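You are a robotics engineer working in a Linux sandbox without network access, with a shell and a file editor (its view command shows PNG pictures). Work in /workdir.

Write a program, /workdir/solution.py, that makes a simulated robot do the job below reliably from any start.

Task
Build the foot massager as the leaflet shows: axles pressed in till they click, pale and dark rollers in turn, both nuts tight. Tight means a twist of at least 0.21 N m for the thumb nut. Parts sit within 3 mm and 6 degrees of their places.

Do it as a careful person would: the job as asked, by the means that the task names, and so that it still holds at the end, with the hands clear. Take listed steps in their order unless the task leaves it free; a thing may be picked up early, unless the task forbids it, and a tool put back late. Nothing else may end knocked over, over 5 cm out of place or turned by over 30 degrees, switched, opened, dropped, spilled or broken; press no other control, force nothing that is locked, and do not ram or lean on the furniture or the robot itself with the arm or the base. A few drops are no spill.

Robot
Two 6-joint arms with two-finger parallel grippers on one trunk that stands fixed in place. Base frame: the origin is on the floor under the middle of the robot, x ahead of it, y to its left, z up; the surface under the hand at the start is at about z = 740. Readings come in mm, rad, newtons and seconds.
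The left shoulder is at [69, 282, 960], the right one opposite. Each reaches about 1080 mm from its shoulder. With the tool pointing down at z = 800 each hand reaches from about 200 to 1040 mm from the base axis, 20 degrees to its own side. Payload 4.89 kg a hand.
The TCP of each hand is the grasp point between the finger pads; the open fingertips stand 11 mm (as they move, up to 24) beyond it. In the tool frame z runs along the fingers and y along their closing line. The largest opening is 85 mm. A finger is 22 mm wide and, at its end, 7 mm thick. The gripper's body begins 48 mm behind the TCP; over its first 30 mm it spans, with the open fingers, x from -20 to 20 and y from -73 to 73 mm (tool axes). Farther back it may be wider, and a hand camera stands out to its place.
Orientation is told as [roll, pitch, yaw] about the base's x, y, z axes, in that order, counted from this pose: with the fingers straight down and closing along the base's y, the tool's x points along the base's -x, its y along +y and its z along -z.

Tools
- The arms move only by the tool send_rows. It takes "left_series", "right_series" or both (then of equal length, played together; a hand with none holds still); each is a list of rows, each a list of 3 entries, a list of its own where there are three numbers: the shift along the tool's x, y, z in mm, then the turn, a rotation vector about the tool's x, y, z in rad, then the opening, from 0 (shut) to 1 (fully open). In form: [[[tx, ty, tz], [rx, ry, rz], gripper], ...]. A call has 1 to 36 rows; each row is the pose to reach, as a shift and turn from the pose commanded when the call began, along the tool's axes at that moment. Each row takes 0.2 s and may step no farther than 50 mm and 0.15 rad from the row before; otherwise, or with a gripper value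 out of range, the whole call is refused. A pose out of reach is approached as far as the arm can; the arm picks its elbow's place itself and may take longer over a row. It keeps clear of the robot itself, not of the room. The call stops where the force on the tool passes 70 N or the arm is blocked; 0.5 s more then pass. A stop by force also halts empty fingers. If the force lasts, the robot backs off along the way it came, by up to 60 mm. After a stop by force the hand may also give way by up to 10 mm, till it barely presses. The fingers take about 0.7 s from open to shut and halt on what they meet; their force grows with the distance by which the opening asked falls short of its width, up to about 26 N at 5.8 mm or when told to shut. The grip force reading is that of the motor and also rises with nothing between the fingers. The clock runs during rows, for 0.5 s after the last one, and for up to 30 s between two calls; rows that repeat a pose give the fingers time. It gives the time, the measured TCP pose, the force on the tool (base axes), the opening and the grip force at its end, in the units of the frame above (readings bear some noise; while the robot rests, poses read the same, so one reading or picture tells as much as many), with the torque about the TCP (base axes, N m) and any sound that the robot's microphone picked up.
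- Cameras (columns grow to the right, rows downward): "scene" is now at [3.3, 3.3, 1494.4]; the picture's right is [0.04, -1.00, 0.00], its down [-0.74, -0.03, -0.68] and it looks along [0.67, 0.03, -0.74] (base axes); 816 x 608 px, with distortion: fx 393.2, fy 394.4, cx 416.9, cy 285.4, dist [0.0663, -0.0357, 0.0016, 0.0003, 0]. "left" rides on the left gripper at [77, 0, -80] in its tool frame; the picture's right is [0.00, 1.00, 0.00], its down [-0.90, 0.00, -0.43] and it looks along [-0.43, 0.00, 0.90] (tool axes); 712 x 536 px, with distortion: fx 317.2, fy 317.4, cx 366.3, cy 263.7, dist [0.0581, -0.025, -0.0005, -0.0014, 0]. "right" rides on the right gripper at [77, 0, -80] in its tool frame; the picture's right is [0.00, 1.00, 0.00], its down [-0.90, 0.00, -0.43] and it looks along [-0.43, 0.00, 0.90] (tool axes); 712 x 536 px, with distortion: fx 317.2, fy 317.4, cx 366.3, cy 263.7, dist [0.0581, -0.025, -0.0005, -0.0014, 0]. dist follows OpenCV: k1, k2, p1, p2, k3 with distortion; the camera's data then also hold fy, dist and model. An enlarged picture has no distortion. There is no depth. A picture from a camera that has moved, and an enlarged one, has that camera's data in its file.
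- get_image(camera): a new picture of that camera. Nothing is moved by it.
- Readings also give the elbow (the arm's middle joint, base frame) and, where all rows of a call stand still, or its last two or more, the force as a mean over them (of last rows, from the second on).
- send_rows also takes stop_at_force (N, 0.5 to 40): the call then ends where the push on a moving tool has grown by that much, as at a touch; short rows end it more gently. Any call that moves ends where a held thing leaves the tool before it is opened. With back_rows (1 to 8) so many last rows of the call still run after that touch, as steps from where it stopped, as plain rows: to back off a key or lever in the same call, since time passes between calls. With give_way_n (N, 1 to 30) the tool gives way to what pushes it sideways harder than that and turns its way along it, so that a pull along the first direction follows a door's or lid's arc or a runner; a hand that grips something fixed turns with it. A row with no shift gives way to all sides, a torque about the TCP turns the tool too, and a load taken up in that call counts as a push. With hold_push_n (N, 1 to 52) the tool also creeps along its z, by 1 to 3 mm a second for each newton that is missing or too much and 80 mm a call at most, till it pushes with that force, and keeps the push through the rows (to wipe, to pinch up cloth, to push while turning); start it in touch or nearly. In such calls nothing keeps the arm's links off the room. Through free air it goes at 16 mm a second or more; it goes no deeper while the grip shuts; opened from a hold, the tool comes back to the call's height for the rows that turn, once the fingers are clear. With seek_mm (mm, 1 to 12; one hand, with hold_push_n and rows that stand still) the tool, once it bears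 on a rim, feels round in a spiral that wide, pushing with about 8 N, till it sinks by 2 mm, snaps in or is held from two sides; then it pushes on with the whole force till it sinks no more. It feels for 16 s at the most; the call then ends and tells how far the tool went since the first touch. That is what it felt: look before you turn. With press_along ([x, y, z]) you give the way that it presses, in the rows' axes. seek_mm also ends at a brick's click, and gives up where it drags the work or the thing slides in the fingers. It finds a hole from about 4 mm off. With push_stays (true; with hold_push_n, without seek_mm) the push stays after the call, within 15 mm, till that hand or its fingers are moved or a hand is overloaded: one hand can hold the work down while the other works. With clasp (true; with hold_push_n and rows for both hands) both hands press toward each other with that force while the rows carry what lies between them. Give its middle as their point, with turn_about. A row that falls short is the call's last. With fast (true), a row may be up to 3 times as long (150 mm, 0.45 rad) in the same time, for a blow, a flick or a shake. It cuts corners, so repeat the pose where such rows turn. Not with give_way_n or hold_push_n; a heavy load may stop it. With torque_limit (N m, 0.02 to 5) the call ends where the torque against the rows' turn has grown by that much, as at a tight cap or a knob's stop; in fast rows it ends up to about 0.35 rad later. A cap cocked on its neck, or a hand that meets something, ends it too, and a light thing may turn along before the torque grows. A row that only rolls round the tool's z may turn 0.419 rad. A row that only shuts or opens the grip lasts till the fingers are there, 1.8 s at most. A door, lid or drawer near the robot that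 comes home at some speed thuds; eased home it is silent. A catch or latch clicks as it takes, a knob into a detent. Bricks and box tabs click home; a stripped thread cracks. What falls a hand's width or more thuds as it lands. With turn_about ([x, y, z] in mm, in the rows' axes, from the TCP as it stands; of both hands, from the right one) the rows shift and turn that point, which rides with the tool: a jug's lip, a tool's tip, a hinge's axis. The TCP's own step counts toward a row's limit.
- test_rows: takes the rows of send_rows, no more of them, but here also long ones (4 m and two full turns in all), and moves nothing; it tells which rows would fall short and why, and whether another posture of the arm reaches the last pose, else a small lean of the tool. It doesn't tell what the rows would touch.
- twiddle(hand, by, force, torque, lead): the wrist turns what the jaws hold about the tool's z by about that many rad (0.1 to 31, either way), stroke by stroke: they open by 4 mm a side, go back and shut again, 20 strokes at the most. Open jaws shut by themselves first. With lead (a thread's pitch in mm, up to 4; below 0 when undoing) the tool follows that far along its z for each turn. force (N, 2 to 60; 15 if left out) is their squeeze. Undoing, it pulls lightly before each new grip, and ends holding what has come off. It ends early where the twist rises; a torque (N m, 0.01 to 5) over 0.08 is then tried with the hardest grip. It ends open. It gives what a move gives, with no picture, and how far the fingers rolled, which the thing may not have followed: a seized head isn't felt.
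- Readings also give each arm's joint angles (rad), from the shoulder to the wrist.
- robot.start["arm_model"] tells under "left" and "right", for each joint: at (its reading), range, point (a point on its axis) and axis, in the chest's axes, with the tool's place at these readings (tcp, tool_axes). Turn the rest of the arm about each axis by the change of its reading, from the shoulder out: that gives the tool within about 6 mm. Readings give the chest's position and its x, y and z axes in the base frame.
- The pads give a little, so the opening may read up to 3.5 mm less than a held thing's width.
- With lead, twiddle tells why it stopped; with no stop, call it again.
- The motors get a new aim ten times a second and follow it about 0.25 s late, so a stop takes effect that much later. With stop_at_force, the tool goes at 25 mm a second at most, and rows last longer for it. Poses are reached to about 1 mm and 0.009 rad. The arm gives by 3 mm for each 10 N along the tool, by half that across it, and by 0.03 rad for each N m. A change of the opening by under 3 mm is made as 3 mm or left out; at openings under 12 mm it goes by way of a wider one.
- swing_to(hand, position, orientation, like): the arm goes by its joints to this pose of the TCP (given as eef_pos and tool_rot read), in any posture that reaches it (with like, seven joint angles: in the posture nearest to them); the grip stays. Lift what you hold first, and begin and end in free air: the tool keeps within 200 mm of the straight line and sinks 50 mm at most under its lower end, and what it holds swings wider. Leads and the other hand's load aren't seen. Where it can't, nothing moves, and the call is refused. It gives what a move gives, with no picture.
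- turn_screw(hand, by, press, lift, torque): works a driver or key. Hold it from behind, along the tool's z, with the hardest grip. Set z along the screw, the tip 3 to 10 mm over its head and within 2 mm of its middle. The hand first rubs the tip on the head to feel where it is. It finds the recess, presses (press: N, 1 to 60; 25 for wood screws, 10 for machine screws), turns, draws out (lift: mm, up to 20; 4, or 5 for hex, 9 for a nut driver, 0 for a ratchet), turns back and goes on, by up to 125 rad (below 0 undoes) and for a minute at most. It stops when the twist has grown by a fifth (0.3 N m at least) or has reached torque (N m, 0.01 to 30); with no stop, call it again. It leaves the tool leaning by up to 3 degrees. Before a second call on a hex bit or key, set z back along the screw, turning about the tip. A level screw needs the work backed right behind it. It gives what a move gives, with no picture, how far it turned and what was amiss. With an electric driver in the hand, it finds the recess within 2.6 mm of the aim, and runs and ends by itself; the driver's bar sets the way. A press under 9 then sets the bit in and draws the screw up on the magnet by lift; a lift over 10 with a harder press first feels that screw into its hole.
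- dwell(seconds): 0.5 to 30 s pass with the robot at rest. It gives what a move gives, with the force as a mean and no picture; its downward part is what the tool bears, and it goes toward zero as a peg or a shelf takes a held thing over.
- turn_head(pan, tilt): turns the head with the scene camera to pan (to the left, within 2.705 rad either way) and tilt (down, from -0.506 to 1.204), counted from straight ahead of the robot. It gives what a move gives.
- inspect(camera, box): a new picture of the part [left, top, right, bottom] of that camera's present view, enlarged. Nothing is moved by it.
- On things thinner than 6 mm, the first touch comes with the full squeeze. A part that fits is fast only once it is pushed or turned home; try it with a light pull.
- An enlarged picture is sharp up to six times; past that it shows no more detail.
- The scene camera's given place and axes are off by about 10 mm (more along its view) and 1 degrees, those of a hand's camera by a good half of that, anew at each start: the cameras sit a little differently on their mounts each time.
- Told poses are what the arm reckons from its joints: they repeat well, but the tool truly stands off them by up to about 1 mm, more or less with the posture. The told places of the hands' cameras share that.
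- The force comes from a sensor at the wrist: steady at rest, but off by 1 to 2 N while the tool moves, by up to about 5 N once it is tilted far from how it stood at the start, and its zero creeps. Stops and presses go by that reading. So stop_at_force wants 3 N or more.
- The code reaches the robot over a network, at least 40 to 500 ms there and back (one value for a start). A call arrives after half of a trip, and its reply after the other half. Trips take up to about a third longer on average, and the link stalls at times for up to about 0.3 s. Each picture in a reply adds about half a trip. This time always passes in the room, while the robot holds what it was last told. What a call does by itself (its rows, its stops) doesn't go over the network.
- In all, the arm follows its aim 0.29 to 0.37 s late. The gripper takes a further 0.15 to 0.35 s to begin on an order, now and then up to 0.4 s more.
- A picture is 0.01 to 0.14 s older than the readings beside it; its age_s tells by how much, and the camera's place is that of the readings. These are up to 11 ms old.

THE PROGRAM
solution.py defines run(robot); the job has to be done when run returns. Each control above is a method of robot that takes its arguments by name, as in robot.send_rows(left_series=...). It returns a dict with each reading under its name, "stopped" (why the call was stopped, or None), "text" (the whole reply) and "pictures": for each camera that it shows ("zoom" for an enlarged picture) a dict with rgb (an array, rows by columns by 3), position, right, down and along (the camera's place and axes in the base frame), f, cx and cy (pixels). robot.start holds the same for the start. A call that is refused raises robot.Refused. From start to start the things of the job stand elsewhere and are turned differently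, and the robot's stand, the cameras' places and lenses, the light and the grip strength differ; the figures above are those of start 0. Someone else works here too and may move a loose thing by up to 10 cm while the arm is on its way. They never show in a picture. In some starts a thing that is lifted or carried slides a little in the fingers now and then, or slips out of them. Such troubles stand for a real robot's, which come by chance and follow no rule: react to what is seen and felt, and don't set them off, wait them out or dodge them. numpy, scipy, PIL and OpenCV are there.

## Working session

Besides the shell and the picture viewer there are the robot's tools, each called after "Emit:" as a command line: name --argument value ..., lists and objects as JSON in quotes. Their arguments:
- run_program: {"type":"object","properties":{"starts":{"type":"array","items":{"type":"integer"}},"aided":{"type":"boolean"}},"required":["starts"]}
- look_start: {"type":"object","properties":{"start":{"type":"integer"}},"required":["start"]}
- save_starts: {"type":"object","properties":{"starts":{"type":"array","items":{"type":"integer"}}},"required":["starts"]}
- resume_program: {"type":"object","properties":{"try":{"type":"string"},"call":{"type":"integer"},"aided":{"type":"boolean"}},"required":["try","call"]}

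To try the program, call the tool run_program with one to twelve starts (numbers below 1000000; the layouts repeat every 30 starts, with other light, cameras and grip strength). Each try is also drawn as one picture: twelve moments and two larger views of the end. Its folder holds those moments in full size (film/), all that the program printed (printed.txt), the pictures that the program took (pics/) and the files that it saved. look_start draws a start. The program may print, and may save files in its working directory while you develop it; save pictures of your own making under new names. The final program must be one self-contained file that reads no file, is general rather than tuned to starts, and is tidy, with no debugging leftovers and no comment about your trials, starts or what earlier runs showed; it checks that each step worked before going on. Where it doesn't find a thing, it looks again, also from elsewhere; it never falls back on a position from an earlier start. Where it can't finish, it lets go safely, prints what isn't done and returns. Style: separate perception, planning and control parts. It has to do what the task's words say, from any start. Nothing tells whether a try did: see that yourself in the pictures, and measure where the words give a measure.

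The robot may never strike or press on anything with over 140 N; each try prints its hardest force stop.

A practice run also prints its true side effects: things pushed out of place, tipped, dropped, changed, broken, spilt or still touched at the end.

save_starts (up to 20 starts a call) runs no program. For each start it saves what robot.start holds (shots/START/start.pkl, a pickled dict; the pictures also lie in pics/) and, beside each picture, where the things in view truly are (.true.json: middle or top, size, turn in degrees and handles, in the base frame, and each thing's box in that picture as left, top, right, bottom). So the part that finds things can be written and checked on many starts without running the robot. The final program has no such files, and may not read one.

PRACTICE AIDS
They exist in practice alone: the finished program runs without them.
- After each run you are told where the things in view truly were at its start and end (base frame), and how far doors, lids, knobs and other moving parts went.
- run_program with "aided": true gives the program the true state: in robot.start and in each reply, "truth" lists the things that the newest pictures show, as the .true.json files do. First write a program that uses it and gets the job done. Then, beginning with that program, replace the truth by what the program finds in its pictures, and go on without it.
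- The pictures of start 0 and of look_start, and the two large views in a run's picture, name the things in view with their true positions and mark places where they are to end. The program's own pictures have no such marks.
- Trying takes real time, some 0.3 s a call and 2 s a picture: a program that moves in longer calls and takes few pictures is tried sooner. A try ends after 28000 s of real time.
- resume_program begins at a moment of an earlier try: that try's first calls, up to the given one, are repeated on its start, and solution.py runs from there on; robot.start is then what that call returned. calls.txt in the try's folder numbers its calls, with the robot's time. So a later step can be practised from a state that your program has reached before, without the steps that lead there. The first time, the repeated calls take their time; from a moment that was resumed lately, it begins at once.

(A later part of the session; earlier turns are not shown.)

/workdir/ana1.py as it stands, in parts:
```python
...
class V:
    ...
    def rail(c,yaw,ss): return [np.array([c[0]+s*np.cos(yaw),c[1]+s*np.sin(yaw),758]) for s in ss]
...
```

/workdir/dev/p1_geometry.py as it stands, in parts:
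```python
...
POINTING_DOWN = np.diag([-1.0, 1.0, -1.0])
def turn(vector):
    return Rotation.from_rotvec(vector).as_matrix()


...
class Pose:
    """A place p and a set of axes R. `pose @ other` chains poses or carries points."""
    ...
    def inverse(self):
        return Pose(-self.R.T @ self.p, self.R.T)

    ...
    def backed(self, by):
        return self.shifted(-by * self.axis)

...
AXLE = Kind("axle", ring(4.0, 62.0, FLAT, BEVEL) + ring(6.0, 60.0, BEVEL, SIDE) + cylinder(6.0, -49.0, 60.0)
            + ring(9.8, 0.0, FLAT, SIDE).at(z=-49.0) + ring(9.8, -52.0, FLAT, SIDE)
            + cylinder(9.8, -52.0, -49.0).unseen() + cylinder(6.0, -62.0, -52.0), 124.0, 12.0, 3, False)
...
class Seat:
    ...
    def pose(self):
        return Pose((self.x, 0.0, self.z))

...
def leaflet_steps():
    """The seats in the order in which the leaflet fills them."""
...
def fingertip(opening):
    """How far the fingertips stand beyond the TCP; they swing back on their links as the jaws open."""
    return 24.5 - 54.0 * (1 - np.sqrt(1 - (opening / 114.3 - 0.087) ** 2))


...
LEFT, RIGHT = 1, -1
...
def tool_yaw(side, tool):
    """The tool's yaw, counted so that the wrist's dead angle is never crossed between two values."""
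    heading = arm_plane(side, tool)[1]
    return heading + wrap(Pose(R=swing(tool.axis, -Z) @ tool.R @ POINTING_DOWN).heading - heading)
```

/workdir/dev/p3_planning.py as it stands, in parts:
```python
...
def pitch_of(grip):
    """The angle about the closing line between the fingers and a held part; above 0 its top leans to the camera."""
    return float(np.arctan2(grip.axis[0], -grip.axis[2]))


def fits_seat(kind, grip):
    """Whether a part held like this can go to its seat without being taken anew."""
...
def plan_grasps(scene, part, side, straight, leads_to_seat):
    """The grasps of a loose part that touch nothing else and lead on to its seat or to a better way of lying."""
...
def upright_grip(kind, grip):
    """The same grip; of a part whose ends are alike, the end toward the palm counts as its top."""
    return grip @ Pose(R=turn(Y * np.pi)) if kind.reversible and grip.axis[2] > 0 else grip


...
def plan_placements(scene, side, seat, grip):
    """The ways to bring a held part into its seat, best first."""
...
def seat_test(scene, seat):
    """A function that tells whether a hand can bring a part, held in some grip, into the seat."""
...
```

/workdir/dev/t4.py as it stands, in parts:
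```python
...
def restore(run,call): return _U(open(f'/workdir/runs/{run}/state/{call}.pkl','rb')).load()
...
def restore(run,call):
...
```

Emit:
run_program --starts '[16,17,18,19]'

```text
start 16: the program ran to its end; ended at 1472 s after 509 calls; force stops 0; side effects: none; picture: runs/020_start16/film.png
truly, at the start (base frame, mm): rod rail middle [717.0, 22.0, 816.0], turned -104.0 degrees; pale roller middle [574.0, 398.0, 760.0], turned -124.0 degrees; dark roller middle [680.0, -185.0, 760.0], turned -90.0 degrees; pale roller middle [601.0, -157.0, 760.0], turned 93.0 degrees; dark roller middle [657.0, 415.0, 760.0], turned -89.0 degrees; pale roller middle [591.0, 306.0, 760.0], turned -89.0 degrees; dark roller middle [680.0, -265.0, 760.0], turned -90.0 degrees; pale roller middle [602.0, -265.0, 760.0], turned -90.0 degrees; dark roller middle [669.0, 307.0, 760.0], turned -89.0 degrees; pale roller middle [611.0, 245.0, 760.0], turned 107.0 degrees; dark roller middle [680.0, -345.0, 760.0], turned -90.0 degrees; pale roller middle [602.0, -345.0, 760.0], turned -90.0 degrees; dark roller middle [670.0, 227.0, 760.0], turned -89.0 degrees; spacer sleeve middle [760.0, -170.0, 799.0], turned -90.0 degrees; spacer sleeve middle [760.0, -230.0, 799.0], turned -90.0 degrees; drilled rail middle [599.0, 28.0, 749.0], turned -86.0 degrees
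truly, at the end (base frame, mm): rod rail middle [717.0, 21.0, 816.0], turned -103.0 degrees; pale roller middle [717.0, 21.0, 797.0], turned 110.0 degrees; dark roller middle [717.0, 22.0, 821.0], turned -24.0 degrees; pale roller middle [705.0, -29.0, 821.0], turned 161.0 degrees; dark roller middle [729.0, 72.0, 797.0], turned 154.0 degrees; pale roller middle [729.0, 72.0, 773.0], turned 171.0 degrees; dark roller middle [705.0, -29.0, 845.0], turned -16.0 degrees; pale roller middle [729.0, 72.0, 821.0], turned -11.0 degrees; dark roller middle [704.0, -30.0, 797.0], turned 170.0 degrees; pale roller middle [705.0, -29.0, 773.0], turned 46.0 degrees; dark roller middle [728.0, 72.0, 845.0], turned -4.0 degrees; pale roller middle [717.0, 21.0, 845.0], turned 6.0 degrees; dark roller middle [717.0, 21.0, 773.0], turned 178.0 degrees; spacer sleeve middle [693.0, -84.0, 809.0], turned -17.0 degrees; spacer sleeve middle [742.0, 127.0, 809.0], turned -2.0 degrees; drilled rail middle [717.0, 21.0, 869.0], turned -103.0 degrees
The foot massager is built and both nuts are tight.
first nut still tight

start 17: the program ran to its end; ended at 1637 s after 541 calls; force stops 0; side effects: none; picture: runs/020_start17/film.png
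truly, at the start (base frame, mm): rod rail middle [641.0, 65.0, 816.0], turned -92.0 degrees; pale roller middle [520.0, 472.0, 760.0], turned -108.0 degrees; dark roller middle [630.0, -135.0, 760.0], turned -90.0 degrees; pale roller middle [552.0, -135.0, 760.0], turned -90.0 degrees; dark roller middle [624.0, 466.0, 760.0], turned -92.0 degrees; pale roller middle [543.0, 390.0, 760.0], turned -92.0 degrees; dark roller middle [630.0, -215.0, 760.0], turned -90.0 degrees; pale roller middle [533.0, -219.0, 760.0], turned 22.0 degrees; dark roller middle [636.0, 369.0, 760.0], turned -113.0 degrees; pale roller middle [557.0, 318.0, 760.0], turned 6.0 degrees; dark roller middle [630.0, -295.0, 760.0], turned -90.0 degrees; pale roller middle [526.0, -303.0, 760.0], turned -61.0 degrees; dark roller middle [654.0, 307.0, 760.0], turned -91.0 degrees; spacer sleeve middle [710.0, -120.0, 799.0], turned -90.0 degrees; spacer sleeve middle [710.0, -180.0, 799.0], turned -90.0 degrees; drilled rail middle [550.0, 78.0, 749.0], turned -94.0 degrees
truly, at the end (base frame, mm): rod rail middle [640.0, 61.0, 816.0], turned -92.0 degrees; pale roller middle [641.0, 61.0, 797.0], turned 129.0 degrees; dark roller middle [640.0, 62.0, 821.0], turned -10.0 degrees; pale roller middle [639.0, 10.0, 821.0], turned -12.0 degrees; dark roller middle [642.0, 113.0, 797.0], turned 156.0 degrees; pale roller middle [642.0, 113.0, 773.0], turned 168.0 degrees; dark roller middle [639.0, 10.0, 845.0], turned -10.0 degrees; pale roller middle [642.0, 114.0, 821.0], turned 88.0 degrees; dark roller middle [639.0, 9.0, 797.0], turned 147.0 degrees; pale roller middle [639.0, 8.0, 773.0], turned -54.0 degrees; dark roller middle [642.0, 114.0, 845.0], turned 3.0 degrees; pale roller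 middle [640.0, 61.0, 845.0], turned 29.0 degrees; dark roller middle [640.0, 61.0, 773.0], turned -153.0 degrees; spacer sleeve middle [636.0, -47.0, 809.0], turned -10.0 degrees; spacer sleeve middle [644.0, 170.0, 809.0], turned -11.0 degrees; drilled rail middle [640.0, 61.0, 869.0], turned -92.0 degrees
Setback: the axle is not in the hand.
The foot massager is built and both nuts are tight.
first nut still tight

start 18: the program ran to its end; ended at 1514 s after 515 calls; force stops 0; side effects: none; picture: runs/020_start18/film.png
truly, at the start (base frame, mm): rod rail middle [743.0, 73.0, 816.0], turned -65.0 degrees; pale roller middle [617.0, 445.0, 760.0], turned -87.0 degrees; dark roller middle [680.0, -135.0, 760.0], turned -90.0 degrees; pale roller middle [602.0, -135.0, 760.0], turned -90.0 degrees; dark roller middle [721.0, 439.0, 760.0], turned -178.0 degrees; pale roller middle [622.0, 366.0, 760.0], turned -87.0 degrees; dark roller middle [673.0, -268.0, 760.0], turned -116.0 degrees; pale roller middle [602.0, -215.0, 760.0], turned -90.0 degrees; dark roller middle [702.0, 357.0, 760.0], turned 85.0 degrees; pale roller middle [627.0, 286.0, 760.0], turned -87.0 degrees; dark roller middle [759.0, -243.0, 760.0], turned 112.0 degrees; pale roller middle [602.0, -295.0, 760.0], turned -90.0 degrees; dark roller middle [705.0, 290.0, 760.0], turned -87.0 degrees; spacer sleeve middle [760.0, -120.0, 799.0], turned -90.0 degrees; spacer sleeve middle [760.0, -180.0, 799.0], turned -90.0 degrees; drilled rail middle [617.0, 65.0, 749.0], turned -92.0 degrees
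truly, at the end (base frame, mm): rod rail middle [742.0, 71.0, 816.0], turned -65.0 degrees; pale roller middle [742.0, 71.0, 797.0], turned -172.0 degrees; dark roller middle [742.0, 70.0, 821.0], turned 7.0 degrees; pale roller middle [765.0, 23.0, 821.0], turned -173.0 degrees; dark roller middle [721.0, 117.0, 797.0], turned 115.0 degrees; pale roller middle [720.0, 118.0, 773.0], turned -152.0 degrees; dark roller middle [765.0, 23.0, 845.0], turned 174.0 degrees; pale roller middle [720.0, 118.0, 821.0], turned 1.0 degrees; dark roller middle [765.0, 23.0, 797.0], turned 9.0 degrees; pale roller middle [765.0, 24.0, 773.0], turned -144.0 degrees; dark roller middle [720.0, 118.0, 845.0], turned 151.0 degrees; pale roller middle [742.0, 70.0, 845.0], turned 33.0 degrees; dark roller middle [742.0, 71.0, 773.0], turned 160.0 degrees; spacer sleeve middle [788.0, -27.0, 809.0], turned -170.0 degrees; spacer sleeve middle [697.0, 169.0, 809.0], turned -1.0 degrees; drilled rail middle [742.0, 71.0, 869.0], turned -65.0 degrees
Setback: the left pale roller of layer 1 doesn't show in its place.
The foot massager is built and both nuts are tight.
first nut still tight

start 19: the program ran to its end; ended at 2206 s after 812 calls; force stops 0; side effects: none; picture: runs/020_start19/film.png
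truly, at the start (base frame, mm): rod rail middle [753.0, 4.0, 816.0], turned -77.0 degrees; pale roller middle [615.0, 383.0, 760.0], turned -94.0 degrees; dark roller middle [680.0, -235.0, 760.0], turned -90.0 degrees; pale roller middle [574.0, -217.0, 760.0], turned 94.0 degrees; dark roller middle [723.0, 372.0, 760.0], turned -82.0 degrees; pale roller middle [610.0, 303.0, 760.0], turned -94.0 degrees; dark roller middle [693.0, -299.0, 760.0], turned -39.0 degrees; pale roller middle [602.0, -315.0, 760.0], turned -90.0 degrees; dark roller middle [688.0, 298.0, 760.0], turned -94.0 degrees; pale roller middle [595.0, 215.0, 760.0], turned 71.0 degrees; dark roller middle [680.0, -368.0, 760.0], turned -88.0 degrees; pale roller middle [602.0, -395.0, 760.0], turned -90.0 degrees; dark roller middle [692.0, 236.0, 760.0], turned 55.0 degrees; spacer sleeve middle [760.0, -220.0, 799.0], turned -90.0 degrees; spacer sleeve middle [760.0, -280.0, 799.0], turned -90.0 degrees; drilled rail middle [580.0, -7.0, 749.0], turned -100.0 degrees
truly, at the end (base frame, mm): rod rail middle [754.0, 4.0, 816.0], turned -77.0 degrees; pale roller middle [615.0, 383.0, 760.0], turned -94.0 degrees; dark roller middle [680.0, -235.0, 760.0], turned -90.0 degrees; pale roller middle [574.0, -217.0, 760.0], turned 94.0 degrees; dark roller middle [723.0, 372.0, 760.0], turned -82.0 degrees; pale roller middle [610.0, 303.0, 760.0], turned -94.0 degrees; dark roller middle [693.0, -299.0, 760.0], turned -39.0 degrees; pale roller middle [602.0, -315.0, 760.0], turned -90.0 degrees; dark roller middle [688.0, 298.0, 760.0], turned -94.0 degrees; pale roller middle [595.0, 215.0, 760.0], turned 71.0 degrees; dark roller middle [680.0, -368.0, 760.0], turned -88.0 degrees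; pale roller middle [602.0, -395.0, 760.0], turned -90.0 degrees; dark roller middle [692.0, 236.0, 760.0], turned 55.0 degrees; spacer sleeve middle [760.0, -220.0, 799.0], turned -90.0 degrees; spacer sleeve middle [760.0, -280.0, 799.0], turned -90.0 degrees; drilled rail middle [580.0, -7.0, 749.0], turned -100.0 degrees
Setback: the axle is not in the hand.
Setback: the axle can't be taken the right way.
Setback: the axle can't be taken the right way.
Setback: the axle can't be taken where it lay.
Setback: the axle can't be taken the right way.
Setback: the axle can't be taken the right way.
Setback: the axle can't be taken the right way.
Setback: the axle can't be taken the right way.
Setback: no axle is to be seen.
Setback: no axle is to be seen.
Setback: no axle is to be seen.
Not done: left axle, right pale roller of layer 1, middle dark roller of layer 1, left pale roller of layer 1, right dark roller of layer 2, middle pale roller of layer 2, left dark roller of layer 2, right pale roller of layer 3, middle dark roller of layer 3, left pale roller of layer 3, right dark roller of layer 4, middle pale roller of layer 4, left dark roller of layer 4, right sleeve, left sleeve, drilled rail, right nut, left nut.
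```

```bash
cd /workdir; L=runs/020_start19/log.txt; grep -E '^== |SETBACK|ERROR|thud|crack|find_parts.*axle|confirm' $L | cut -c1-200 | head -n 120
```

```text
    find_parts 4.6s axle up=True want 3: [([763.0, 214.0, 810.0], 0), ([773.0, 373.0, 810.0], 0), ([768.0, 293.0, 810.0], 0)]
== right axle (call 40, t 106.7)
    confirm_part 0.3s axle [763.24 213.68 810.38] t0 d[ 0.2  -0.05 -0.23] r[0. 0. 0.]
== middle axle (call 58, t 167.4)
    confirm_part 0.3s axle [768.36 293.34 810.43] t0 d[-0.01  0.15 -0.29] r[0. 0. 0.]
!! SETBACK the axle is not in the hand
== recover middle axle (call 68, t 189.2)
    find_parts 1.3s axle up=True want 2: [([773.0, 373.0, 811.0], 0)]
    find_parts 3.1s axle up=False want 1: [([786.0, 133.0, 752.0], 97)]
== middle axle (call 80, t 210.2)
    confirm_part 0.3s axle [773.32 373.31 810.68] t0 d[-0.13 -0.02 -0.31] r[0. 0. 0.]
== left axle (call 98, t 260.4)
    confirm_part 0.3s axle [785.64 132.91 751.65] t97 d[-0.49 -0.48 -0.64] r[-14.02  -0.62  -0.05]
    confirm_part 0.1s axle [879.26 326.42 749.8 ] t90 d[ 1.77 -2.61 -0.58] r[-3.56  5.56 10.58]
    confirm_part 0.1s axle [879.26 326.42 749.8 ] t90 d[ 0.2   0.36 -0.67] r[-10.93   5.52   1.9 ]
    confirm_part 0.1s axle [879.26 326.42 749.8 ] t90 d[ 0.01  0.07 -0.59] r[-10.76   5.42   3.29]
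    confirm_part 0.1s axle [879.26 326.42 749.8 ] t90 d[-0.05  0.28 -0.36] r[-2.67  1.33  1.52]
!! SETBACK the axle can't be taken the right way
== recover left axle (call 170, t 432.0)
    find_parts 1.7s axle up=True want 1: []
    find_parts 5.8s axle up=False want 1: [([879.0, 326.0, 746.0], 93)]
== left axle (call 182, t 453.2)
    confirm_part 0.1s axle [879.3  325.98 746.01] t93 d[-0.87  0.95 -0.1 ] r[ 22.64 -10.45  18.78]
    confirm_part 0.1s axle [879.26 326.42 749.8 ] t90 d[-0.91  0.74 -0.25] r[ 0.82 -0.41  6.38]
    confirm_part 0.1s axle [879.26 326.42 749.8 ] t90 d[-0.6   0.76 -0.71] r[-15.96   7.72   1.64]
    confirm_part 0.2s axle [879.26 336.42 749.8 ] t90 d[-1.33 -0.56 -0.76] r[-16.88   8.13   0.34]
    confirm_part 0.1s axle [879.26 336.42 749.8 ] t90 d[ 0.26  0.07 -0.71] r[-6.88  3.28 10.04]
!! SETBACK the axle can't be taken the right way
== recover left axle (call 252, t 619.0)
    find_parts 1.9s axle up=True want 1: []
    find_parts 4.4s axle up=False want 1: []
    find_parts 1.5s axle up=True want 1: []
    find_parts 4.0s axle up=False want 1: []
    find_parts 2.3s axle up=True want 1: []
    find_parts 22.0s axle up=False want 1: [([880.0, 334.0, 748.0], 92)]
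== left axle (call 293, t 732.5)
!! SETBACK the axle can't be taken where it lay
== recover left axle (call 301, t 791.5)
    find_parts 1.6s axle up=True want 1: []
    find_parts 3.6s axle up=False want 1: [([899.0, 375.0, 747.0], 93)]
== left axle (call 313, t 812.2)
    confirm_part 0.1s axle [898.97 375.42 746.62] t93 d[-0.21  0.09 -0.72] r[13.57 -5.83 10.41]
    confirm_part 0.1s axle [879.26 456.42 749.8 ] t90 d[ 0.13  0.74 -0.6 ] r[-6.53  3.04  9.9 ]
    confirm_part 0.2s axle [879.26 476.42 749.8 ] t90 d[-0.75 -0.02 -0.68] r[-8.13  3.67  5.33]
    confirm_part 0.2s axle [879.26 476.42 749.8 ] t90 d[-0.12  0.11 -0.45] r[-4.32  1.92  0.37]
    confirm_part 0.2s axle [879.26 476.42 749.8 ] t90 d[-0.2   0.16 -0.62] r[-6.96  3.1  -1.2 ]
!! SETBACK the axle can't be taken the right way
== recover left axle (call 383, t 977.7)
    find_parts 1.8s axle up=True want 1: []
    find_parts 5.2s axle up=False want 1: [([880.0, 476.0, 747.0], 93)]
== left axle (call 395, t 999.3)
    confirm_part 0.2s axle [880.38 476.01 746.58] t93 d[-0.11 -0.02 -0.35] r[11.54 -4.69  9.53]
    confirm_part 0.2s axle [879.26 476.42 749.8 ] t90 d[0.83 1.28 0.03] r[-2.04  0.89 -0.16]
    confirm_part 0.3s axle [879.26 486.42 749.8 ] t90 d[-0.37 -0.93 -0.56] r[-2.47  1.1  -8.1 ]
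    confirm_part 0.3s axle [869.26 466.42 749.8 ] t90 d[-0.3   0.37 -0.93] r[-1.59  0.71 -1.31]
    confirm_part 0.1s axle [879.26 446.42 749.8 ] t90 d[-1.32 -3.38 -0.8 ] r[-21.8    9.81   0.53]
!! SETBACK the axle can't be taken the right way
== recover left axle (call 465, t 1171.3)
    find_parts 2.0s axle up=True want 1: []
    find_parts 6.4s axle up=False want 1: [([880.0, 469.0, 746.0], 93)]
== left axle (call 477, t 1192.8)
    confirm_part 0.3s axle [880.03 468.84 746.38] t93 d[ 0.21  0.46 -0.54] r[11.89 -5.28  2.91]
    confirm_part 0.1s axle [879.26 446.42 749.8 ] t90 d[-0.58 -0.9  -1.02] r[-16.25   7.32  -2.84]
    confirm_part 0.1s axle [879.26 446.42 749.8 ] t90 d[ 0.04  0.83 -0.75] r[-7.74  3.5   3.73]
    confirm_part 0.1s axle [879.26 486.42 749.8 ] t90 d[-0.3  -0.17 -0.81] r[-10.88   4.9    3.7 ]
    confirm_part 0.1s axle [879.26 486.42 749.8 ] t90 d[ 0.03 -0.53 -0.28] r[-0.66  0.28  3.99]
!! SETBACK the axle can't be taken the right way
== recover left axle (call 547, t 1363.9)
    find_parts 1.7s axle up=True want 1: []
    find_parts 6.0s axle up=False want 1: [([879.0, 487.0, 747.0], 93)]
== left axle (call 559, t 1385.2)
    confirm_part 0.1s axle [879.25 486.71 746.64] t93 d[ 0.16  0.26 -0.4 ] r[13.82 -5.88  5.81]
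    confirm_part 0.4s axle [879.26 506.42 749.8 ] t90 d[-0.02  0.24 -0.62] r[10.75 -4.76 12.72]
    confirm_part 0.1s axle [869.26 476.42 749.8 ] t90 d[ 0.38 -0.68 -0.71] r[-7.6   3.25  0.59]
    confirm_part 0.1s axle [869.26 476.42 749.8 ] t90 d[ 0.1  -0.38 -1.1 ] r[12.41 -5.3   0.78]
    confirm_part 0.1s axle [869.26 476.42 749.8 ] t90 d[ 0.41  1.47 -0.75] r[-21.47  -2.6   -5.16]
!! SETBACK the axle can't be taken the right way
== recover left axle (call 633, t 1563.4)
    find_parts 1.8s axle up=True want 1: []
    find_parts 4.7s axle up=False want 1: []
    find_parts 0.8s axle up=True want 1: []
    find_parts 3.8s axle up=False want 1: []
    find_parts 2.4s axle up=True want 1: []
    find_parts 15.5s axle up=False want 1: []
    find_parts 2.3s axle up=True want 1: []
    find_parts 23.2s axle up=False want 1: []
== left axle (call 694, t 1747.9)
!! SETBACK no axle is to be seen
== recover left axle (call 694, t 1747.9)
    find_parts 1.1s axle up=True want 1: []
    find_parts 3.7s axle up=False want 1: []
    find_parts 1.7s axle up=True want 1: []
    find_parts 3.1s axle up=False want 1: []
    find_parts 4.1s axle up=True want 1: []
    find_parts 28.8s axle up=False want 1: []
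    find_parts 4.9s axle up=True want 1: []
    find_parts 28.6s axle up=False want 1: []
== left axle (call 752, t 1956.0)
!! SETBACK no axle is to be seen
== recover left axle (call 752, t 1956.0)
    find_parts 2.5s axle up=True want 1: []
    find_parts 4.2s axle up=False want 1: []
    find_parts 1.4s axle up=True want 1: []
    find_parts 4.4s axle up=False want 1: []
    find_parts 2.9s axle up=True want 1: []
    find_parts 25.4s axle up=False want 1: []
    find_parts 3.0s axle up=True want 1: []
    find_parts 22.4s axle up=False want 1: []
== left axle (call 811, t 2171.4)
!! SETBACK no axle is to be seen
== END rss 424 cpu 699.854503933
```

View /workdir/runs/020_start19/film.png

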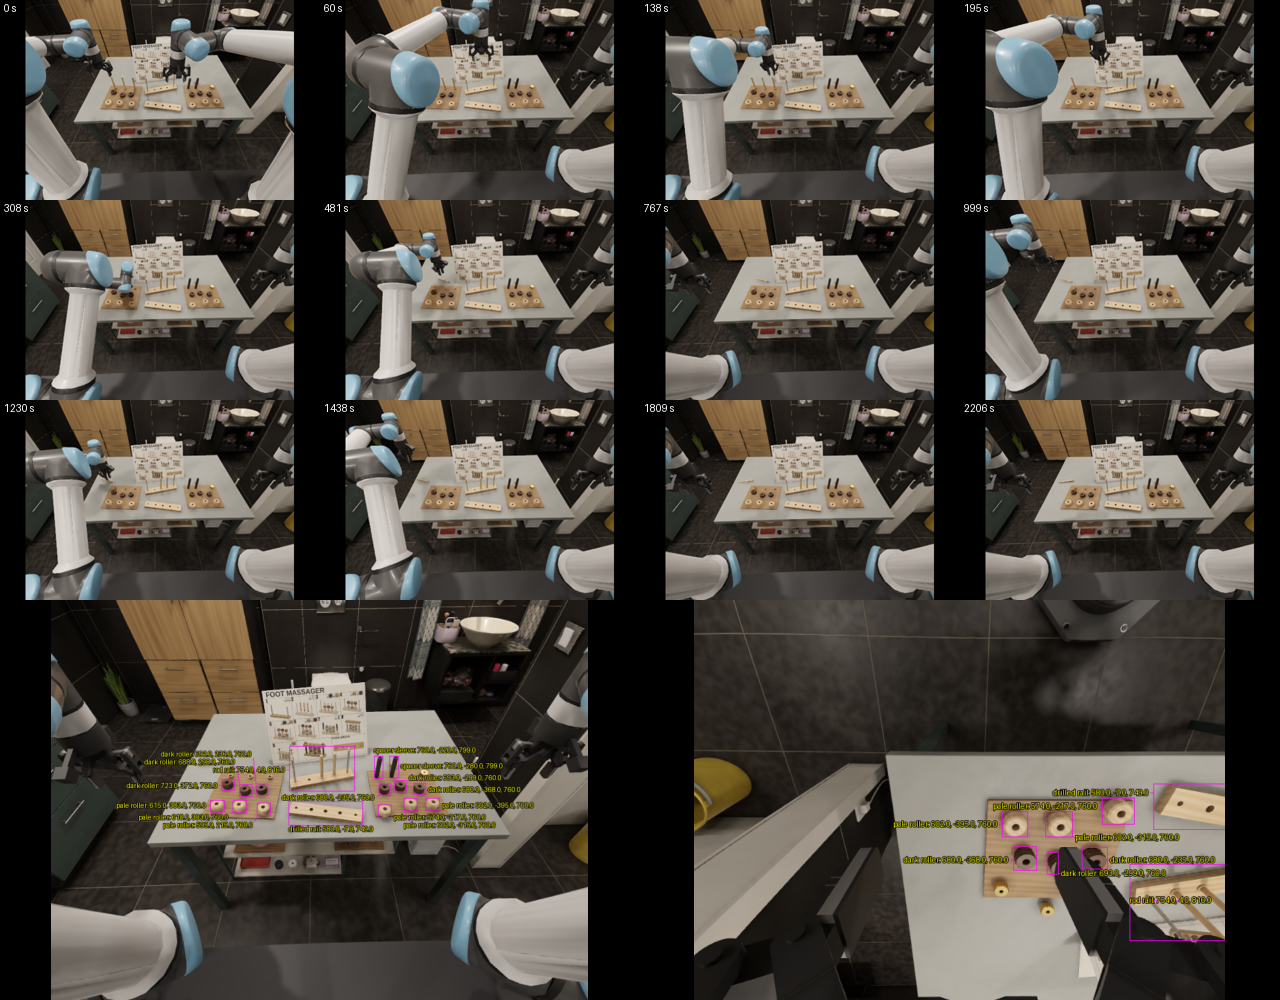

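```bash
cd /workdir; cat dev/t4.py; cat dev/mock.py; cat dev/ed.py; cat dev/m3.py; cat dev/w2.py
```

```text
"""offline access to a run's pictures: shots(run) -> list of dict(call, view, zoom, job, after)"""
import sys,os,re,json,glob,pickle,time
D='/workdir/dev/'
exec(''.join(open(D+f).read() for f in ('p1_geometry.py','p2_perception.py','p3_planning.py','p4_control.py','p5_job.py')))
np.set_printoptions(precision=2,suppress=True,linewidth=190)
sys.path.insert(0,'/workdir'); from montage import montage
KIND_BY_NAME = {k.name: k for k in KINDS + (COVER,)}
class _U(pickle.Unpickler):
    def persistent_load(s, pid): return KIND_BY_NAME[pid[1]] if pid[0] == 'kind' else globals()[pid[1]] if pid[0] == 'class' else None
def restore(run,call): return _U(open(f'/workdir/runs/{run}/state/{call}.pkl','rb')).load()
def pic(f):
    d=json.load(open(f[:-4]+'.json')); d['rgb']=cv2.imread(f)[:,:,::-1].copy(); return d
def index(run):
    """call -> (file, zoom file, width, hand, next log word)"""
    files=sorted(glob.glob(f'/workdir/runs/{run}/pics/*.png'),key=lambda f:int(os.path.basename(f).split('_')[0]))
    files=[f for f in files if not os.path.basename(f).startswith('000') and 'scene' not in f]
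    if not os.path.exists(f'/workdir/runs/{run}/pics/000_left.png'): files=files[1:]
    L=open(f'/workdir/runs/{run}/log.txt').read().split('\n'); w={'l':85.,'r':85.}; out={}; k=0; h='r'
    for i,l in enumerate(L):
        m=re.match(r'  #\d+ [\d.]+ \w+ (l|r) .* w ([\d.]+)',l)
        if m: h=m[1]; w[h]=float(m[2])
        m=re.match(r'  #(\d+) look',l)
        if m and k<len(files):
            f=files[k]; k+=1; z=None
            if k<len(files) and 'zoom' in files[k]: z=files[k]; k+=1
            hand='left' if 'left' in f else 'right'
            out[int(m[1])]=(f,z,w[hand[0]],hand,(L[i+1].split() or [''])[0])
    return out
def state_at(run,call):
    cs=sorted(int(os.path.basename(f)[:-4]) for f in glob.glob(f'/workdir/runs/{run}/state/*.pkl'))
    return restore(run,max([c for c in cs if c<call] or cs[:1]))
def view(job,f,width,hand):
    arm=job.arms[LEFT if hand=='left' else RIGHT]; v=View(pic(f),arm.correction); m=np.median(arm.mounts,axis=0)
    v.tool=v.told@Pose(m[:3],turn(m[3:])).inverse(); v.cover(v.tool@b for b in gripper_points(width)[:9]); return v
def draw(v,items,scale=1):
    im=v.rgb[:,:,::-1].copy(); im[v.free==0]=im[v.free==0]//2+np.array([60,0,0],np.uint8)
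    im=cv2.resize(im,None,fx=scale,fy=scale,interpolation=cv2.INTER_CUBIC)
    for shape,pose in items:
        p,u,n,s,sl=v.outline(shape,pose)
        if not len(u): continue
        off,st=v.crossings(u,n,s,2.5); hit=(st*(np.abs(off)<np.maximum(.9,.4*np.linalg.norm(sl,axis=1,keepdims=True)))).max(1)
        for q,h in zip(u,hit): cv2.circle(im,tuple(np.round((q+.5)*scale-.5).astype(int).tolist()),1,(0,255,0) if h>.5 else (0,0,255),-1)
    return im
def survey(run):
    I=index(run); first=min(int(os.path.basename(f)[:-4]) for f in glob.glob(f'/workdir/runs/{run}/state/*.pkl'))
    job=restore(run,first); cs=[c for c in sorted(I) if c<=first and I[c][4]!='confirm_part']
    return job,{side:[view(job,I[c][0],85,h) for c in cs if I[c][3]==h][-4:] for side,h in ((RIGHT,'right'),(LEFT,'left'))}
_restore=restore
def restore(run,call):
    job=_restore(run,call); sc=job.scene
    if hasattr(sc,'fixed'):
        f=sc.fixed; n=0
        while np.isclose(f[-1-n,2],(748,759,759,770),atol=.01).any() or (np.isclose(f[-1-n,2]-748,np.r_[np.linspace(0,22,4),np.linspace(0,11,3)],atol=.01).any()): n+=1
        sc.leaflet,sc.stands=f[:len(f)-n],[f[len(f)-n:]]; del sc.fixed
    if not hasattr(sc,'refuted'): sc.refuted=[]
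    job.setbacks=0; job.dice=np.random.default_rng(0)
    return job
"""kinematic dry run of the planning with perfect perception"""
exec(open('/workdir/dev/t4.py').read())
class Reply(dict):
    def __contains__(s,k): return k=='every row is in reach' or dict.__contains__(s,k)
class Mock:
    class Refused(Exception): pass
    def __init__(s,job): s.job=job; s.pose={a.name:a.aim for a in job.arms.values()}; s.width={'left':85,'right':85}; s.grip=0; s.notes=[]; s.skip=None; s.rows=0
    def reply(s,stop=None):
        r=Reply(stopped=stop,heard='snap')
        for n,p in s.pose.items(): r[n+'_eef_pos']=p.p; r[n+'_tool_rot']=Rotation.from_matrix(p.R@POINTING_DOWN).as_euler('xyz'); r[n+'_width']=s.width[n]
        return r
    def test_rows(s,**k): return Reply()
    def send_rows(s,**k):
        n='left' if 'left_series' in k else 'right'; base=s.pose[n]; arm=s.job.arms[LEFT if n=='left' else RIGHT]
        if 'torque_limit' in k: return s.reply('torque grew')
        ch=Checker(s.job.scene,arm.side,without=s.skip); prev=Pose()
        for t,r,g in k[n+'_series']:
            step=Pose(t,turn(r)); assert np.linalg.norm(step.p-prev.p)<50 and np.linalg.norm(turn_vector(prev.R.T@step.R))<.15; prev=step; s.rows+=1
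            s.pose[n]=base@step; s.width[n]=g*85 or s.grip
            if not s.tight:
                gap=ch.gap([s.pose[n]],s.width[n],5.)
                if gap<1: s.notes.append(f'gap {gap:.0f} {s.step} at {s.pose[n].p.round()}')
        return s.reply()
    def twiddle(s,hand,torque,**k): s.width[hand]=46; return s.reply('twist' if torque>.1 else None)
Arm.look=lambda s:None
def _oo(s,*a): pass
Arm.check_hold=_oo
confirm_part=lambda part,view:part.pose
def _measure(s,seat): s.working.tool=s.working.aim
Job.measure=_measure
Job.check_seat=lambda s,seat,view:s.scene.rail@seat.pose
_pick=Job.pick
def _pick2(s,g):
    s.robot.grip=g.part.kind.width; s.robot.skip=g.part; _pick(s,g); s.robot.log.append(f"{'LR'[g.side<0]}{np.degrees(pitch_of(s.working.held.pose)):.0f}".replace('-0','').rstrip('0') if abs(pitch_of(s.working.held.pose))<.01 else f"{'LR'[g.side<0]}{np.degrees(pitch_of(s.working.held.pose)):.0f}")
Job.pick=_pick2
_sd=Job.set_down
def _sd2(s,arm,taker): _sd(s,arm,taker); s.robot.skip=s.scene.loose[-1]; s.robot.log.append(f'v{s.scene.loose[-1].pose.p[:2].round().astype(int).tolist()}')
Job.set_down=_sd2
_ti=Job.tighten
def _ti2(s,seat):
    s.robot.grip=RAIL_WIDTH; s.robot.tight=True; _ti(s,seat); s.robot.tight=False
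Job.tighten=_ti2
def dry(run,shift=(0,0),rail=None,edit=None,seats=slice(None)):
    job,V=survey(run); sc=job.scene; sc.loose=[p for p in sc.loose if p.kind is COVER]; sc.ground=Ground(sc.middle,sum(V.values(),[]))
    sc.leaflet=find_leaflet([(s[0],s[k]) for s in V.values() for k in (1,3)])
    cache=f'/workdir/v/{run}.scene'
    if os.path.exists(cache): sc.loose,sc.ground.__dict__=[(Part(KIND_BY_NAME[n],Pose(p,R))) for n,p,R in pickle.load(open(cache,'rb'))[0]],pickle.load(open(cache,'rb'))[1]
    else: job.find_loose(V); pickle.dump(([(p.kind.name,p.pose.p,p.pose.R) for p in sc.loose],sc.ground.__dict__),open(cache,'wb'))
    d=np.array([*shift,0.]); sc.middle=sc.middle+d; sc.rail=sc.rail.shifted(d); sc.leaflet=sc.leaflet+d; sc.stands=[p+d for p in sc.stands]
    for p in sc.loose: p.pose=p.pose.shifted(d)
    g=sc.ground; g.xs=g.xs+d[0]; g.ys=g.ys+d[1]; g.spots=g.spots+d[:2]
    if rail: sc.rail=Pose(sc.rail.p+(*rail[:2],0),turn(Z*np.radians(rail[2])))
    if edit: edit(sc)
    job.robot=m=Mock(job); m.tight=False; m.log=[]
    for a in job.arms.values(): a.robot=m; a.reply=m.reply()
    t=time.time(); S=leaflet_steps(); sc.built=S[:seats.start or 0]
    for s in sc.built: sc.loose.remove([p for p in sc.loose if p.kind is s.kind][-1])
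    m.step='room'
    if not seats.start: job.make_room()
    for seat in S[seats]:
        m.step=str(seat); m.log.append('|')
        try: job.complete(seat)
        except Setback as e: m.log.append(f'FAIL {seat}: {e}'); break
    print(globals().get("TAG",""),run,shift,sc.rail.p.round(),round(np.degrees(sc.rail.heading)),f'{time.time()-t:.0f}s',''.join(m.log),*sorted(set(m.notes))[:4],flush=True)
    return job
_nu=Job.nudge
def _nu2(s,parts):
    s.robot.skip=parts[0]; s.robot.grip=0; _feel=Arm.feel; moves=[]
    def f(a,goal,**k): moves.append((a.aim.p,goal)); return _feel(a,goal,**k)
    Arm.feel=f; _nu(s,parts); Arm.feel=_feel
    if moves:
        d=moves[-1][1].p-moves[-1][0]; parts[0].pose=parts[0].pose.shifted(d*.82); s.robot.log.append(f' push{d[:2].round().astype(int).tolist()}lean{180-np.degrees(moves[-1][1].tilt):.0f} ')
Job.nudge=_nu2
_co=Job.complete
def _co2(s,seat):
    for k in range(4):
        try: return _co(s,seat)
        except Setback as e:
            if 'where it lay' not in str(e) or k==3: raise
Job.complete=_co2
def sub(f,a,b):
    s=open(f).read(); assert s.count(a)==1,(f,a,s.count(a)); open(f,'w').write(s.replace(a,b))
def block(f,start,end,new):
    s=open(f).read(); i=s.index(start); j=s.index(end,i) if end else len(s); open(f,'w').write(s[:i]+new+s[j:])
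P1,P2,P3,P4,P5=['/workdir/dev/'+f for f in ('p1_geometry.py','p2_perception.py','p3_planning.py','p4_control.py','p5_job.py')]
# fault injection: FAULTS[start key] = [(kind name, nth carry of that kind, share of the way)]
ATTEMPTS = 5
import collections
CARRIES = collections.Counter(); DUE = []
_pick = Job.pick
def _pick2(s, grasp):
    _pick(s, grasp); name = grasp.part.kind.name; CARRIES[name] += 1
    DUE[:] = [f for f in FAULTS if f[:2] == (name, CARRIES[name])]
Job.pick = _pick2
_travel = Job.travel
def _travel2(s, arm, goal, opening=None):
    if arm.held and DUE:
        share = DUE.pop()[2]; corners = s.way_to(arm, goal)
        corners.insert(0, arm.aim.shifted(np.clip(corners[0].p[2] - arm.aim.p[2], 0.0, 14.0) * Z))
        path = arm._path(corners); k = max(1, int(share * len(path)))
        arm._follow(path[:k]); log('== INJECT drop', arm.held.kind.name, (arm.aim @ arm.held.pose).p)
        arm.set_jaws(arm.held.kind.width + 8); arm.move(arm.aim.shifted(40 * Z)); arm.set_jaws(0.0); arm.check_hold()
    return _travel(s, arm, goal, opening)
Job.travel = _travel2
def main(job):
    global FAULTS
    start = int(os.getcwd().split('start')[-1].split('/')[0]) if 'start' in os.getcwd() else -1
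    FAULTS = PLAN.get(start, []); log('== faults', os.getcwd(), FAULTS)
    job.run()
PLAN = {2: [('axle', 2, 0.5)], 5: [('axle', 1, 0.25), ('sleeve', 1, 0.6)], 9: [('pale roller', 1, 0.9)], 1: [('drilled rail', 1, 0.3)]}
WHAT = {2: [0,1,2,3,4], 5: [0,1,15,16], 9: [0,1,2,3,4,5], 1: [15,16,17,18,19]}
def main(job):
    global FAULTS
    start = int(os.getcwd().split('start')[-1].split('/')[0]) if 'start' in os.getcwd() else -1
    FAULTS = PLAN.get(start, []); log('== faults', os.getcwd(), FAULTS)
    S = leaflet_steps()
    job.keep_trying(job.get_bearings)
    job.keep_trying(job.make_room, partial(job.recover, S[17]))
    for k in WHAT[start]:
        if not job.keep_trying(partial(job.complete, S[k]), partial(job.recover, S[k])): print('GAVE UP', S[k]); break
    job.keep_trying(job.withdraw)
```

```bash
cd /workdir; L=runs/020_start19/log.txt; awk -v a=98 -v b=130 '{ if (match($0,/^  #[0-9]+/)) n=substr($0,4,RLENGTH-3)+0 } n>=a && n<=b' $L | cut -c1-170 | uniq -c | head -n 120
```

```text
      1   #98 look d[ 0.01 -0.19  0.08] r[ 1.53  2.3  -3.63]
      1     track_level 0.3s 4 s0.79 v0.67
      1     track_level 0.1s 110 s0.79 v0.67
      1     track_assembly 0.5s d[ 0.31  0.36 -0.75] r[-0.53 -0.08 -3.44] at [753.85   4.25 756.79]
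      1     seated_match 0.0s middle axle s0.73 v1.00 c0.97 d[-0.17  0.05 -0.55]
      1 == left axle (call 98, t 260.4)
      1   #100 264.7 send l n3  [753.7, 3.9, 950.8] [-0.002, 0.002, -1.084] F [-0.5, 0.0, -0.4] M -0.03 w 20.3 0.0  
      1   #101 267.7 send l n10  [783.0, 192.8, 951.0] [0.004, -0.492, -1.527] F [0.5, 0.1, 0.8] M -0.03 w 26.4 0.0  
      1   #102 274.4 send l n28 {'stop_at_force': 6.0} [783.4, 192.4, 816.3] [0.004, -0.492, -1.525] F [1.2, 0.4, 1.3] M -0.08 w 26.4 0.1  
      1   #103 look d[0.24 0.86 0.23] r[-2.79 -4.09  2.25]
      1     confirm_part 0.3s axle [785.64 132.91 751.65] t97 d[-0.49 -0.48 -0.64] r[-14.02  -0.62  -0.05]
      1   #104 277.0 send l n2  [782.3, 184.9, 802.5] [0.004, -0.501, -1.525] F [1.1, 1.0, 0.9] M -0.08 w 26.4 0.1  
      1   #105 279.5 send l n7 {'stop_at_force': 6.0} [782.9, 171.0, 775.9] [0.004, -0.499, -1.525] F [1.1, 0.9, 0.8] M -0.1 w 26.4 0.1  
      1   #106 281.3 send l n1  [782.9, 170.9, 776.2] [0.004, -0.499, -1.525] F [1.2, 0.8, 1.5] M -0.1 w 11.9 45.1  
      1     plan_placements 0.2s (-1.35 0 0.3) (-1.08 0 0.4) (-1.61 0 0.8)
      1   #108 292.6 send l n36  [820.9, 252.4, 961.1] [0.085, -0.332, -0.257] F [-0.4, -0.1, 0.2] M 0.0 w 11.9 44.7  
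      1   #109 296.0 send l n11  [844.6, 304.0, 961.2] [0.007, -0.612, 0.565] F [-0.9, -0.4, -0.1] M -0.01 w 11.9 44.7  
      1   #110 304.4 send l n36 {'stop_at_force': 6.0} [845.0, 304.0, 783.1] [0.005, -0.611, 0.564] F [-0.6, -0.3, 0.3] M -0.02 w 11.9 45.0  
      1   #111 305.6 send l n1 {'stop_at_force': 6.0} [844.9, 304.0, 783.0] [0.007, -0.611, 0.564] F [-0.7, -0.2, 0.3] M -0.02 w 11.9 45.2  
      1   #112 308.0 send l n7 {'stop_at_force': 4.0} [844.9, 304.2, 769.1] [0.005, -0.611, 0.564] F [-0.8, -0.4, 0.3] M -0.02 w 11.9 44.6  
      1   #113 309.7 send l n1  [844.8, 304.2, 769.1] [0.007, -0.611, 0.564] F [-0.8, -0.2, 0.3] M -0.04 w 21.2 0.1  
      1   #114 311.4 send l n3  [822.6, 289.8, 805.8] [0.005, -0.611, 0.564] F [-0.6, 0.0, -0.2] M -0.04 w 21.2 0.1  
      1   #116 314.5 send l n5  [822.7, 289.9, 950.7] [0.005, -0.611, 0.564] F [-0.8, -0.2, -0.6] M -0.05 w 21.2 0.1  
      1   #117 317.2 send l n8  [879.0, 325.8, 950.6] [-0.002, 0.001, 0.571] F [-0.3, 0.0, 0.1] M -0.02 w 26.4 0.0  
      1   #118 324.1 send l n29 {'stop_at_force': 6.0} [879.7, 325.7, 813.1] [-0.002, 0.001, 0.571] F [-0.1, -0.1, 0.2] M -0.01 w 26.4 0.1  
      1   #119 look d[ 0.56 -0.56 -0.14] r[-1.99  0.45  1.96]
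      1     confirm_part 0.1s axle [879.26 326.42 749.8 ] t90 d[ 1.77 -2.61 -0.58] r[-3.56  5.56 10.58]
      1   #120 326.3 send l n2  [880.7, 323.6, 797.7] [0.003, 0.009, 0.579] F [-0.3, -0.1, 0.3] M 0.0 w 26.4 0.1  
      1   #121 329.0 send l n8 {'stop_at_force': 6.0} [880.9, 323.5, 767.3] [0.003, 0.009, 0.579] F [-0.1, 0.1, 0.5] M -0.02 w 26.4 0.0  
      1   #122 330.9 send l n1  [881.0, 323.5, 767.7] [0.003, 0.009, 0.579] F [-0.4, -0.3, 0.4] M -0.01 w 11.6 44.5  
      1     plan_placements 0.2s (-1.35 0 0.3) (-1.08 0 0.4) (-1.61 0 0.8)
      1   #124 335.2 send l n9  [878.8, 326.6, 804.5] [-0.002, 0.004, 1.101] F [0.0, -0.2, 0.2] M -0.01 w 11.6 44.8  
      1   #125 337.4 send l n6 {'stop_at_force': 6.0} [879.0, 326.5, 780.6] [-0.002, 0.004, 1.101] F [0.2, -0.3, 0.4] M -0.03 w 11.6 44.7  
      1   #126 339.9 send l n7 {'stop_at_force': 4.0} [879.3, 326.4, 768.1] [0.0, 0.0, 1.101] F [0.0, -0.2, 2.9] M -0.01 w 11.6 44.8  
      1   #127 341.3 send l n1  [879.2, 326.3, 766.8] [0.0, 0.002, 1.101] F [-0.3, 0.0, 0.4] M 0.0 w 20.3 0.1  
      1   #128 342.8 send l n2  [879.1, 326.0, 812.2] [0.0, 0.0, 1.101] F [-0.4, 0.1, -0.5] M -0.03 w 20.3 0.1  
      1   #130 345.9 send l n5  [879.0, 325.9, 948.4] [0.0, 0.0, 1.101] F [-0.4, 0.0, -0.2] M 0.0 w 20.3 0.0  
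```

```bash
cd /workdir; cat > dev/x.py <<'E'
exec(open('/workdir/dev/t4.py').read())
job=restore('020_start19',182); sc=job.scene; seat=leaflet_steps()[2]
print(sc.rail.p,np.degrees(sc.rail.heading),sc.middle, sc.leaflet.min(0),sc.leaflet.max(0))
part=[p for p in sc.loose if p.kind is AXLE][0]; print(part.pose.p,part.pose.axis)
lt=seat_test(sc,seat)
for side in (LEFT,RIGHT):
    G=plan_grasps(sc,part,side,False,lt)
    for g in sorted(G,key=lambda g:g.cost)[:8]:
        gr=upright_grip(AXLE,g.grip); print(side,g.direct,round(g.cost,1),round(np.degrees(pitch_of(gr))),gr.p,fits_seat(AXLE,gr))
for side in (LEFT,RIGHT):
  for pitch in (35,45,55):
    for z in (42,20):
        hold=Pose((0,0,z),POINTING_DOWN@turn(Y*np.radians(pitch))).backed(fingertip(12)-6)
        for h in (hold,Pose((0,0,z),POINTING_DOWN@turn(-Y*np.radians(pitch))).backed(fingertip(12)-6)):
            gr=h.inverse()
            if fits_seat(AXLE,gr):
                print(side,round(np.degrees(pitch_of(gr))),z,[(round(tool_yaw(side,p.seated),2),round(p.cost,1)) for p in plan_placements(sc,side,seat,gr)])
E
time python3 dev/x.py
```

```text
[753.92   3.93 757.42] 103.00357155338237 [669.26  -3.58 740.  ] [ 842.15 -211.49  736.93] [1050.81  237.44 1003.71]
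[879.3  325.98 746.01] [ 0.46  0.89 -0.06]
1 False 33.6 -90 [-0.12 -0.   20.6 ] False
1 False 33.8 -90 [-30.02  -0.    18.88] False
1 False 34.6 90 [ 0.12  0.   20.6 ] False
1 False 34.6 -90 [19.81  0.   21.74] False
1 False 34.8 90 [30.02  0.   18.88] False
1 False 35.6 90 [-19.81   0.    21.74] False
1 False 35.7 -90 [41.74  0.   23.  ] False
1 False 35.8 -70 [-29.63  -0.    11.57] False
1 -35 42 [(np.float64(1.54), np.float64(3.5)), (np.float64(-0.03), np.float64(5.7)), (np.float64(0.23), np.float64(6.0)), (np.float64(1.27), np.float64(7.1)), (np.float64(-1.34), np.float64(9.1)), (np.float64(0.49), np.float64(9.9))]
1 -45 42 [(np.float64(-0.03), np.float64(6.1)), (np.float64(0.23), np.float64(6.5)), (np.float64(1.54), np.float64(10.2)), (np.float64(0.49), np.float64(10.4))]
1 -55 42 [(np.float64(-0.03), np.float64(6.7)), (np.float64(0.23), np.float64(7.0)), (np.float64(0.49), np.float64(11.0)), (np.float64(-0.3), np.float64(11.9))]
-1 -35 42 [(np.float64(1.54), np.float64(2.8)), (np.float64(2.06), np.float64(3.2)), (np.float64(-0.03), np.float64(5.7)), (np.float64(0.23), np.float64(5.9)), (np.float64(1.27), np.float64(6.5)), (np.float64(2.32), np.float64(7.4)), (np.float64(1.8), np.float64(8.1)), (np.float64(0.49), np.float64(9.6))]
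-1 -45 42 [(np.float64(-0.03), np.float64(6.2)), (np.float64(0.23), np.float64(6.4)), (np.float64(1.54), np.float64(9.4)), (np.float64(2.06), np.float64(9.9)), (np.float64(0.49), np.float64(10.1))]
-1 -55 42 [(np.float64(-0.03), np.float64(6.7)), (np.float64(0.23), np.float64(6.9)), (np.float64(0.49), np.float64(10.6)), (np.float64(-0.3), np.float64(12.2))]
real	0m2.611s
user	0m2.389s
sys	0m0.206s
```

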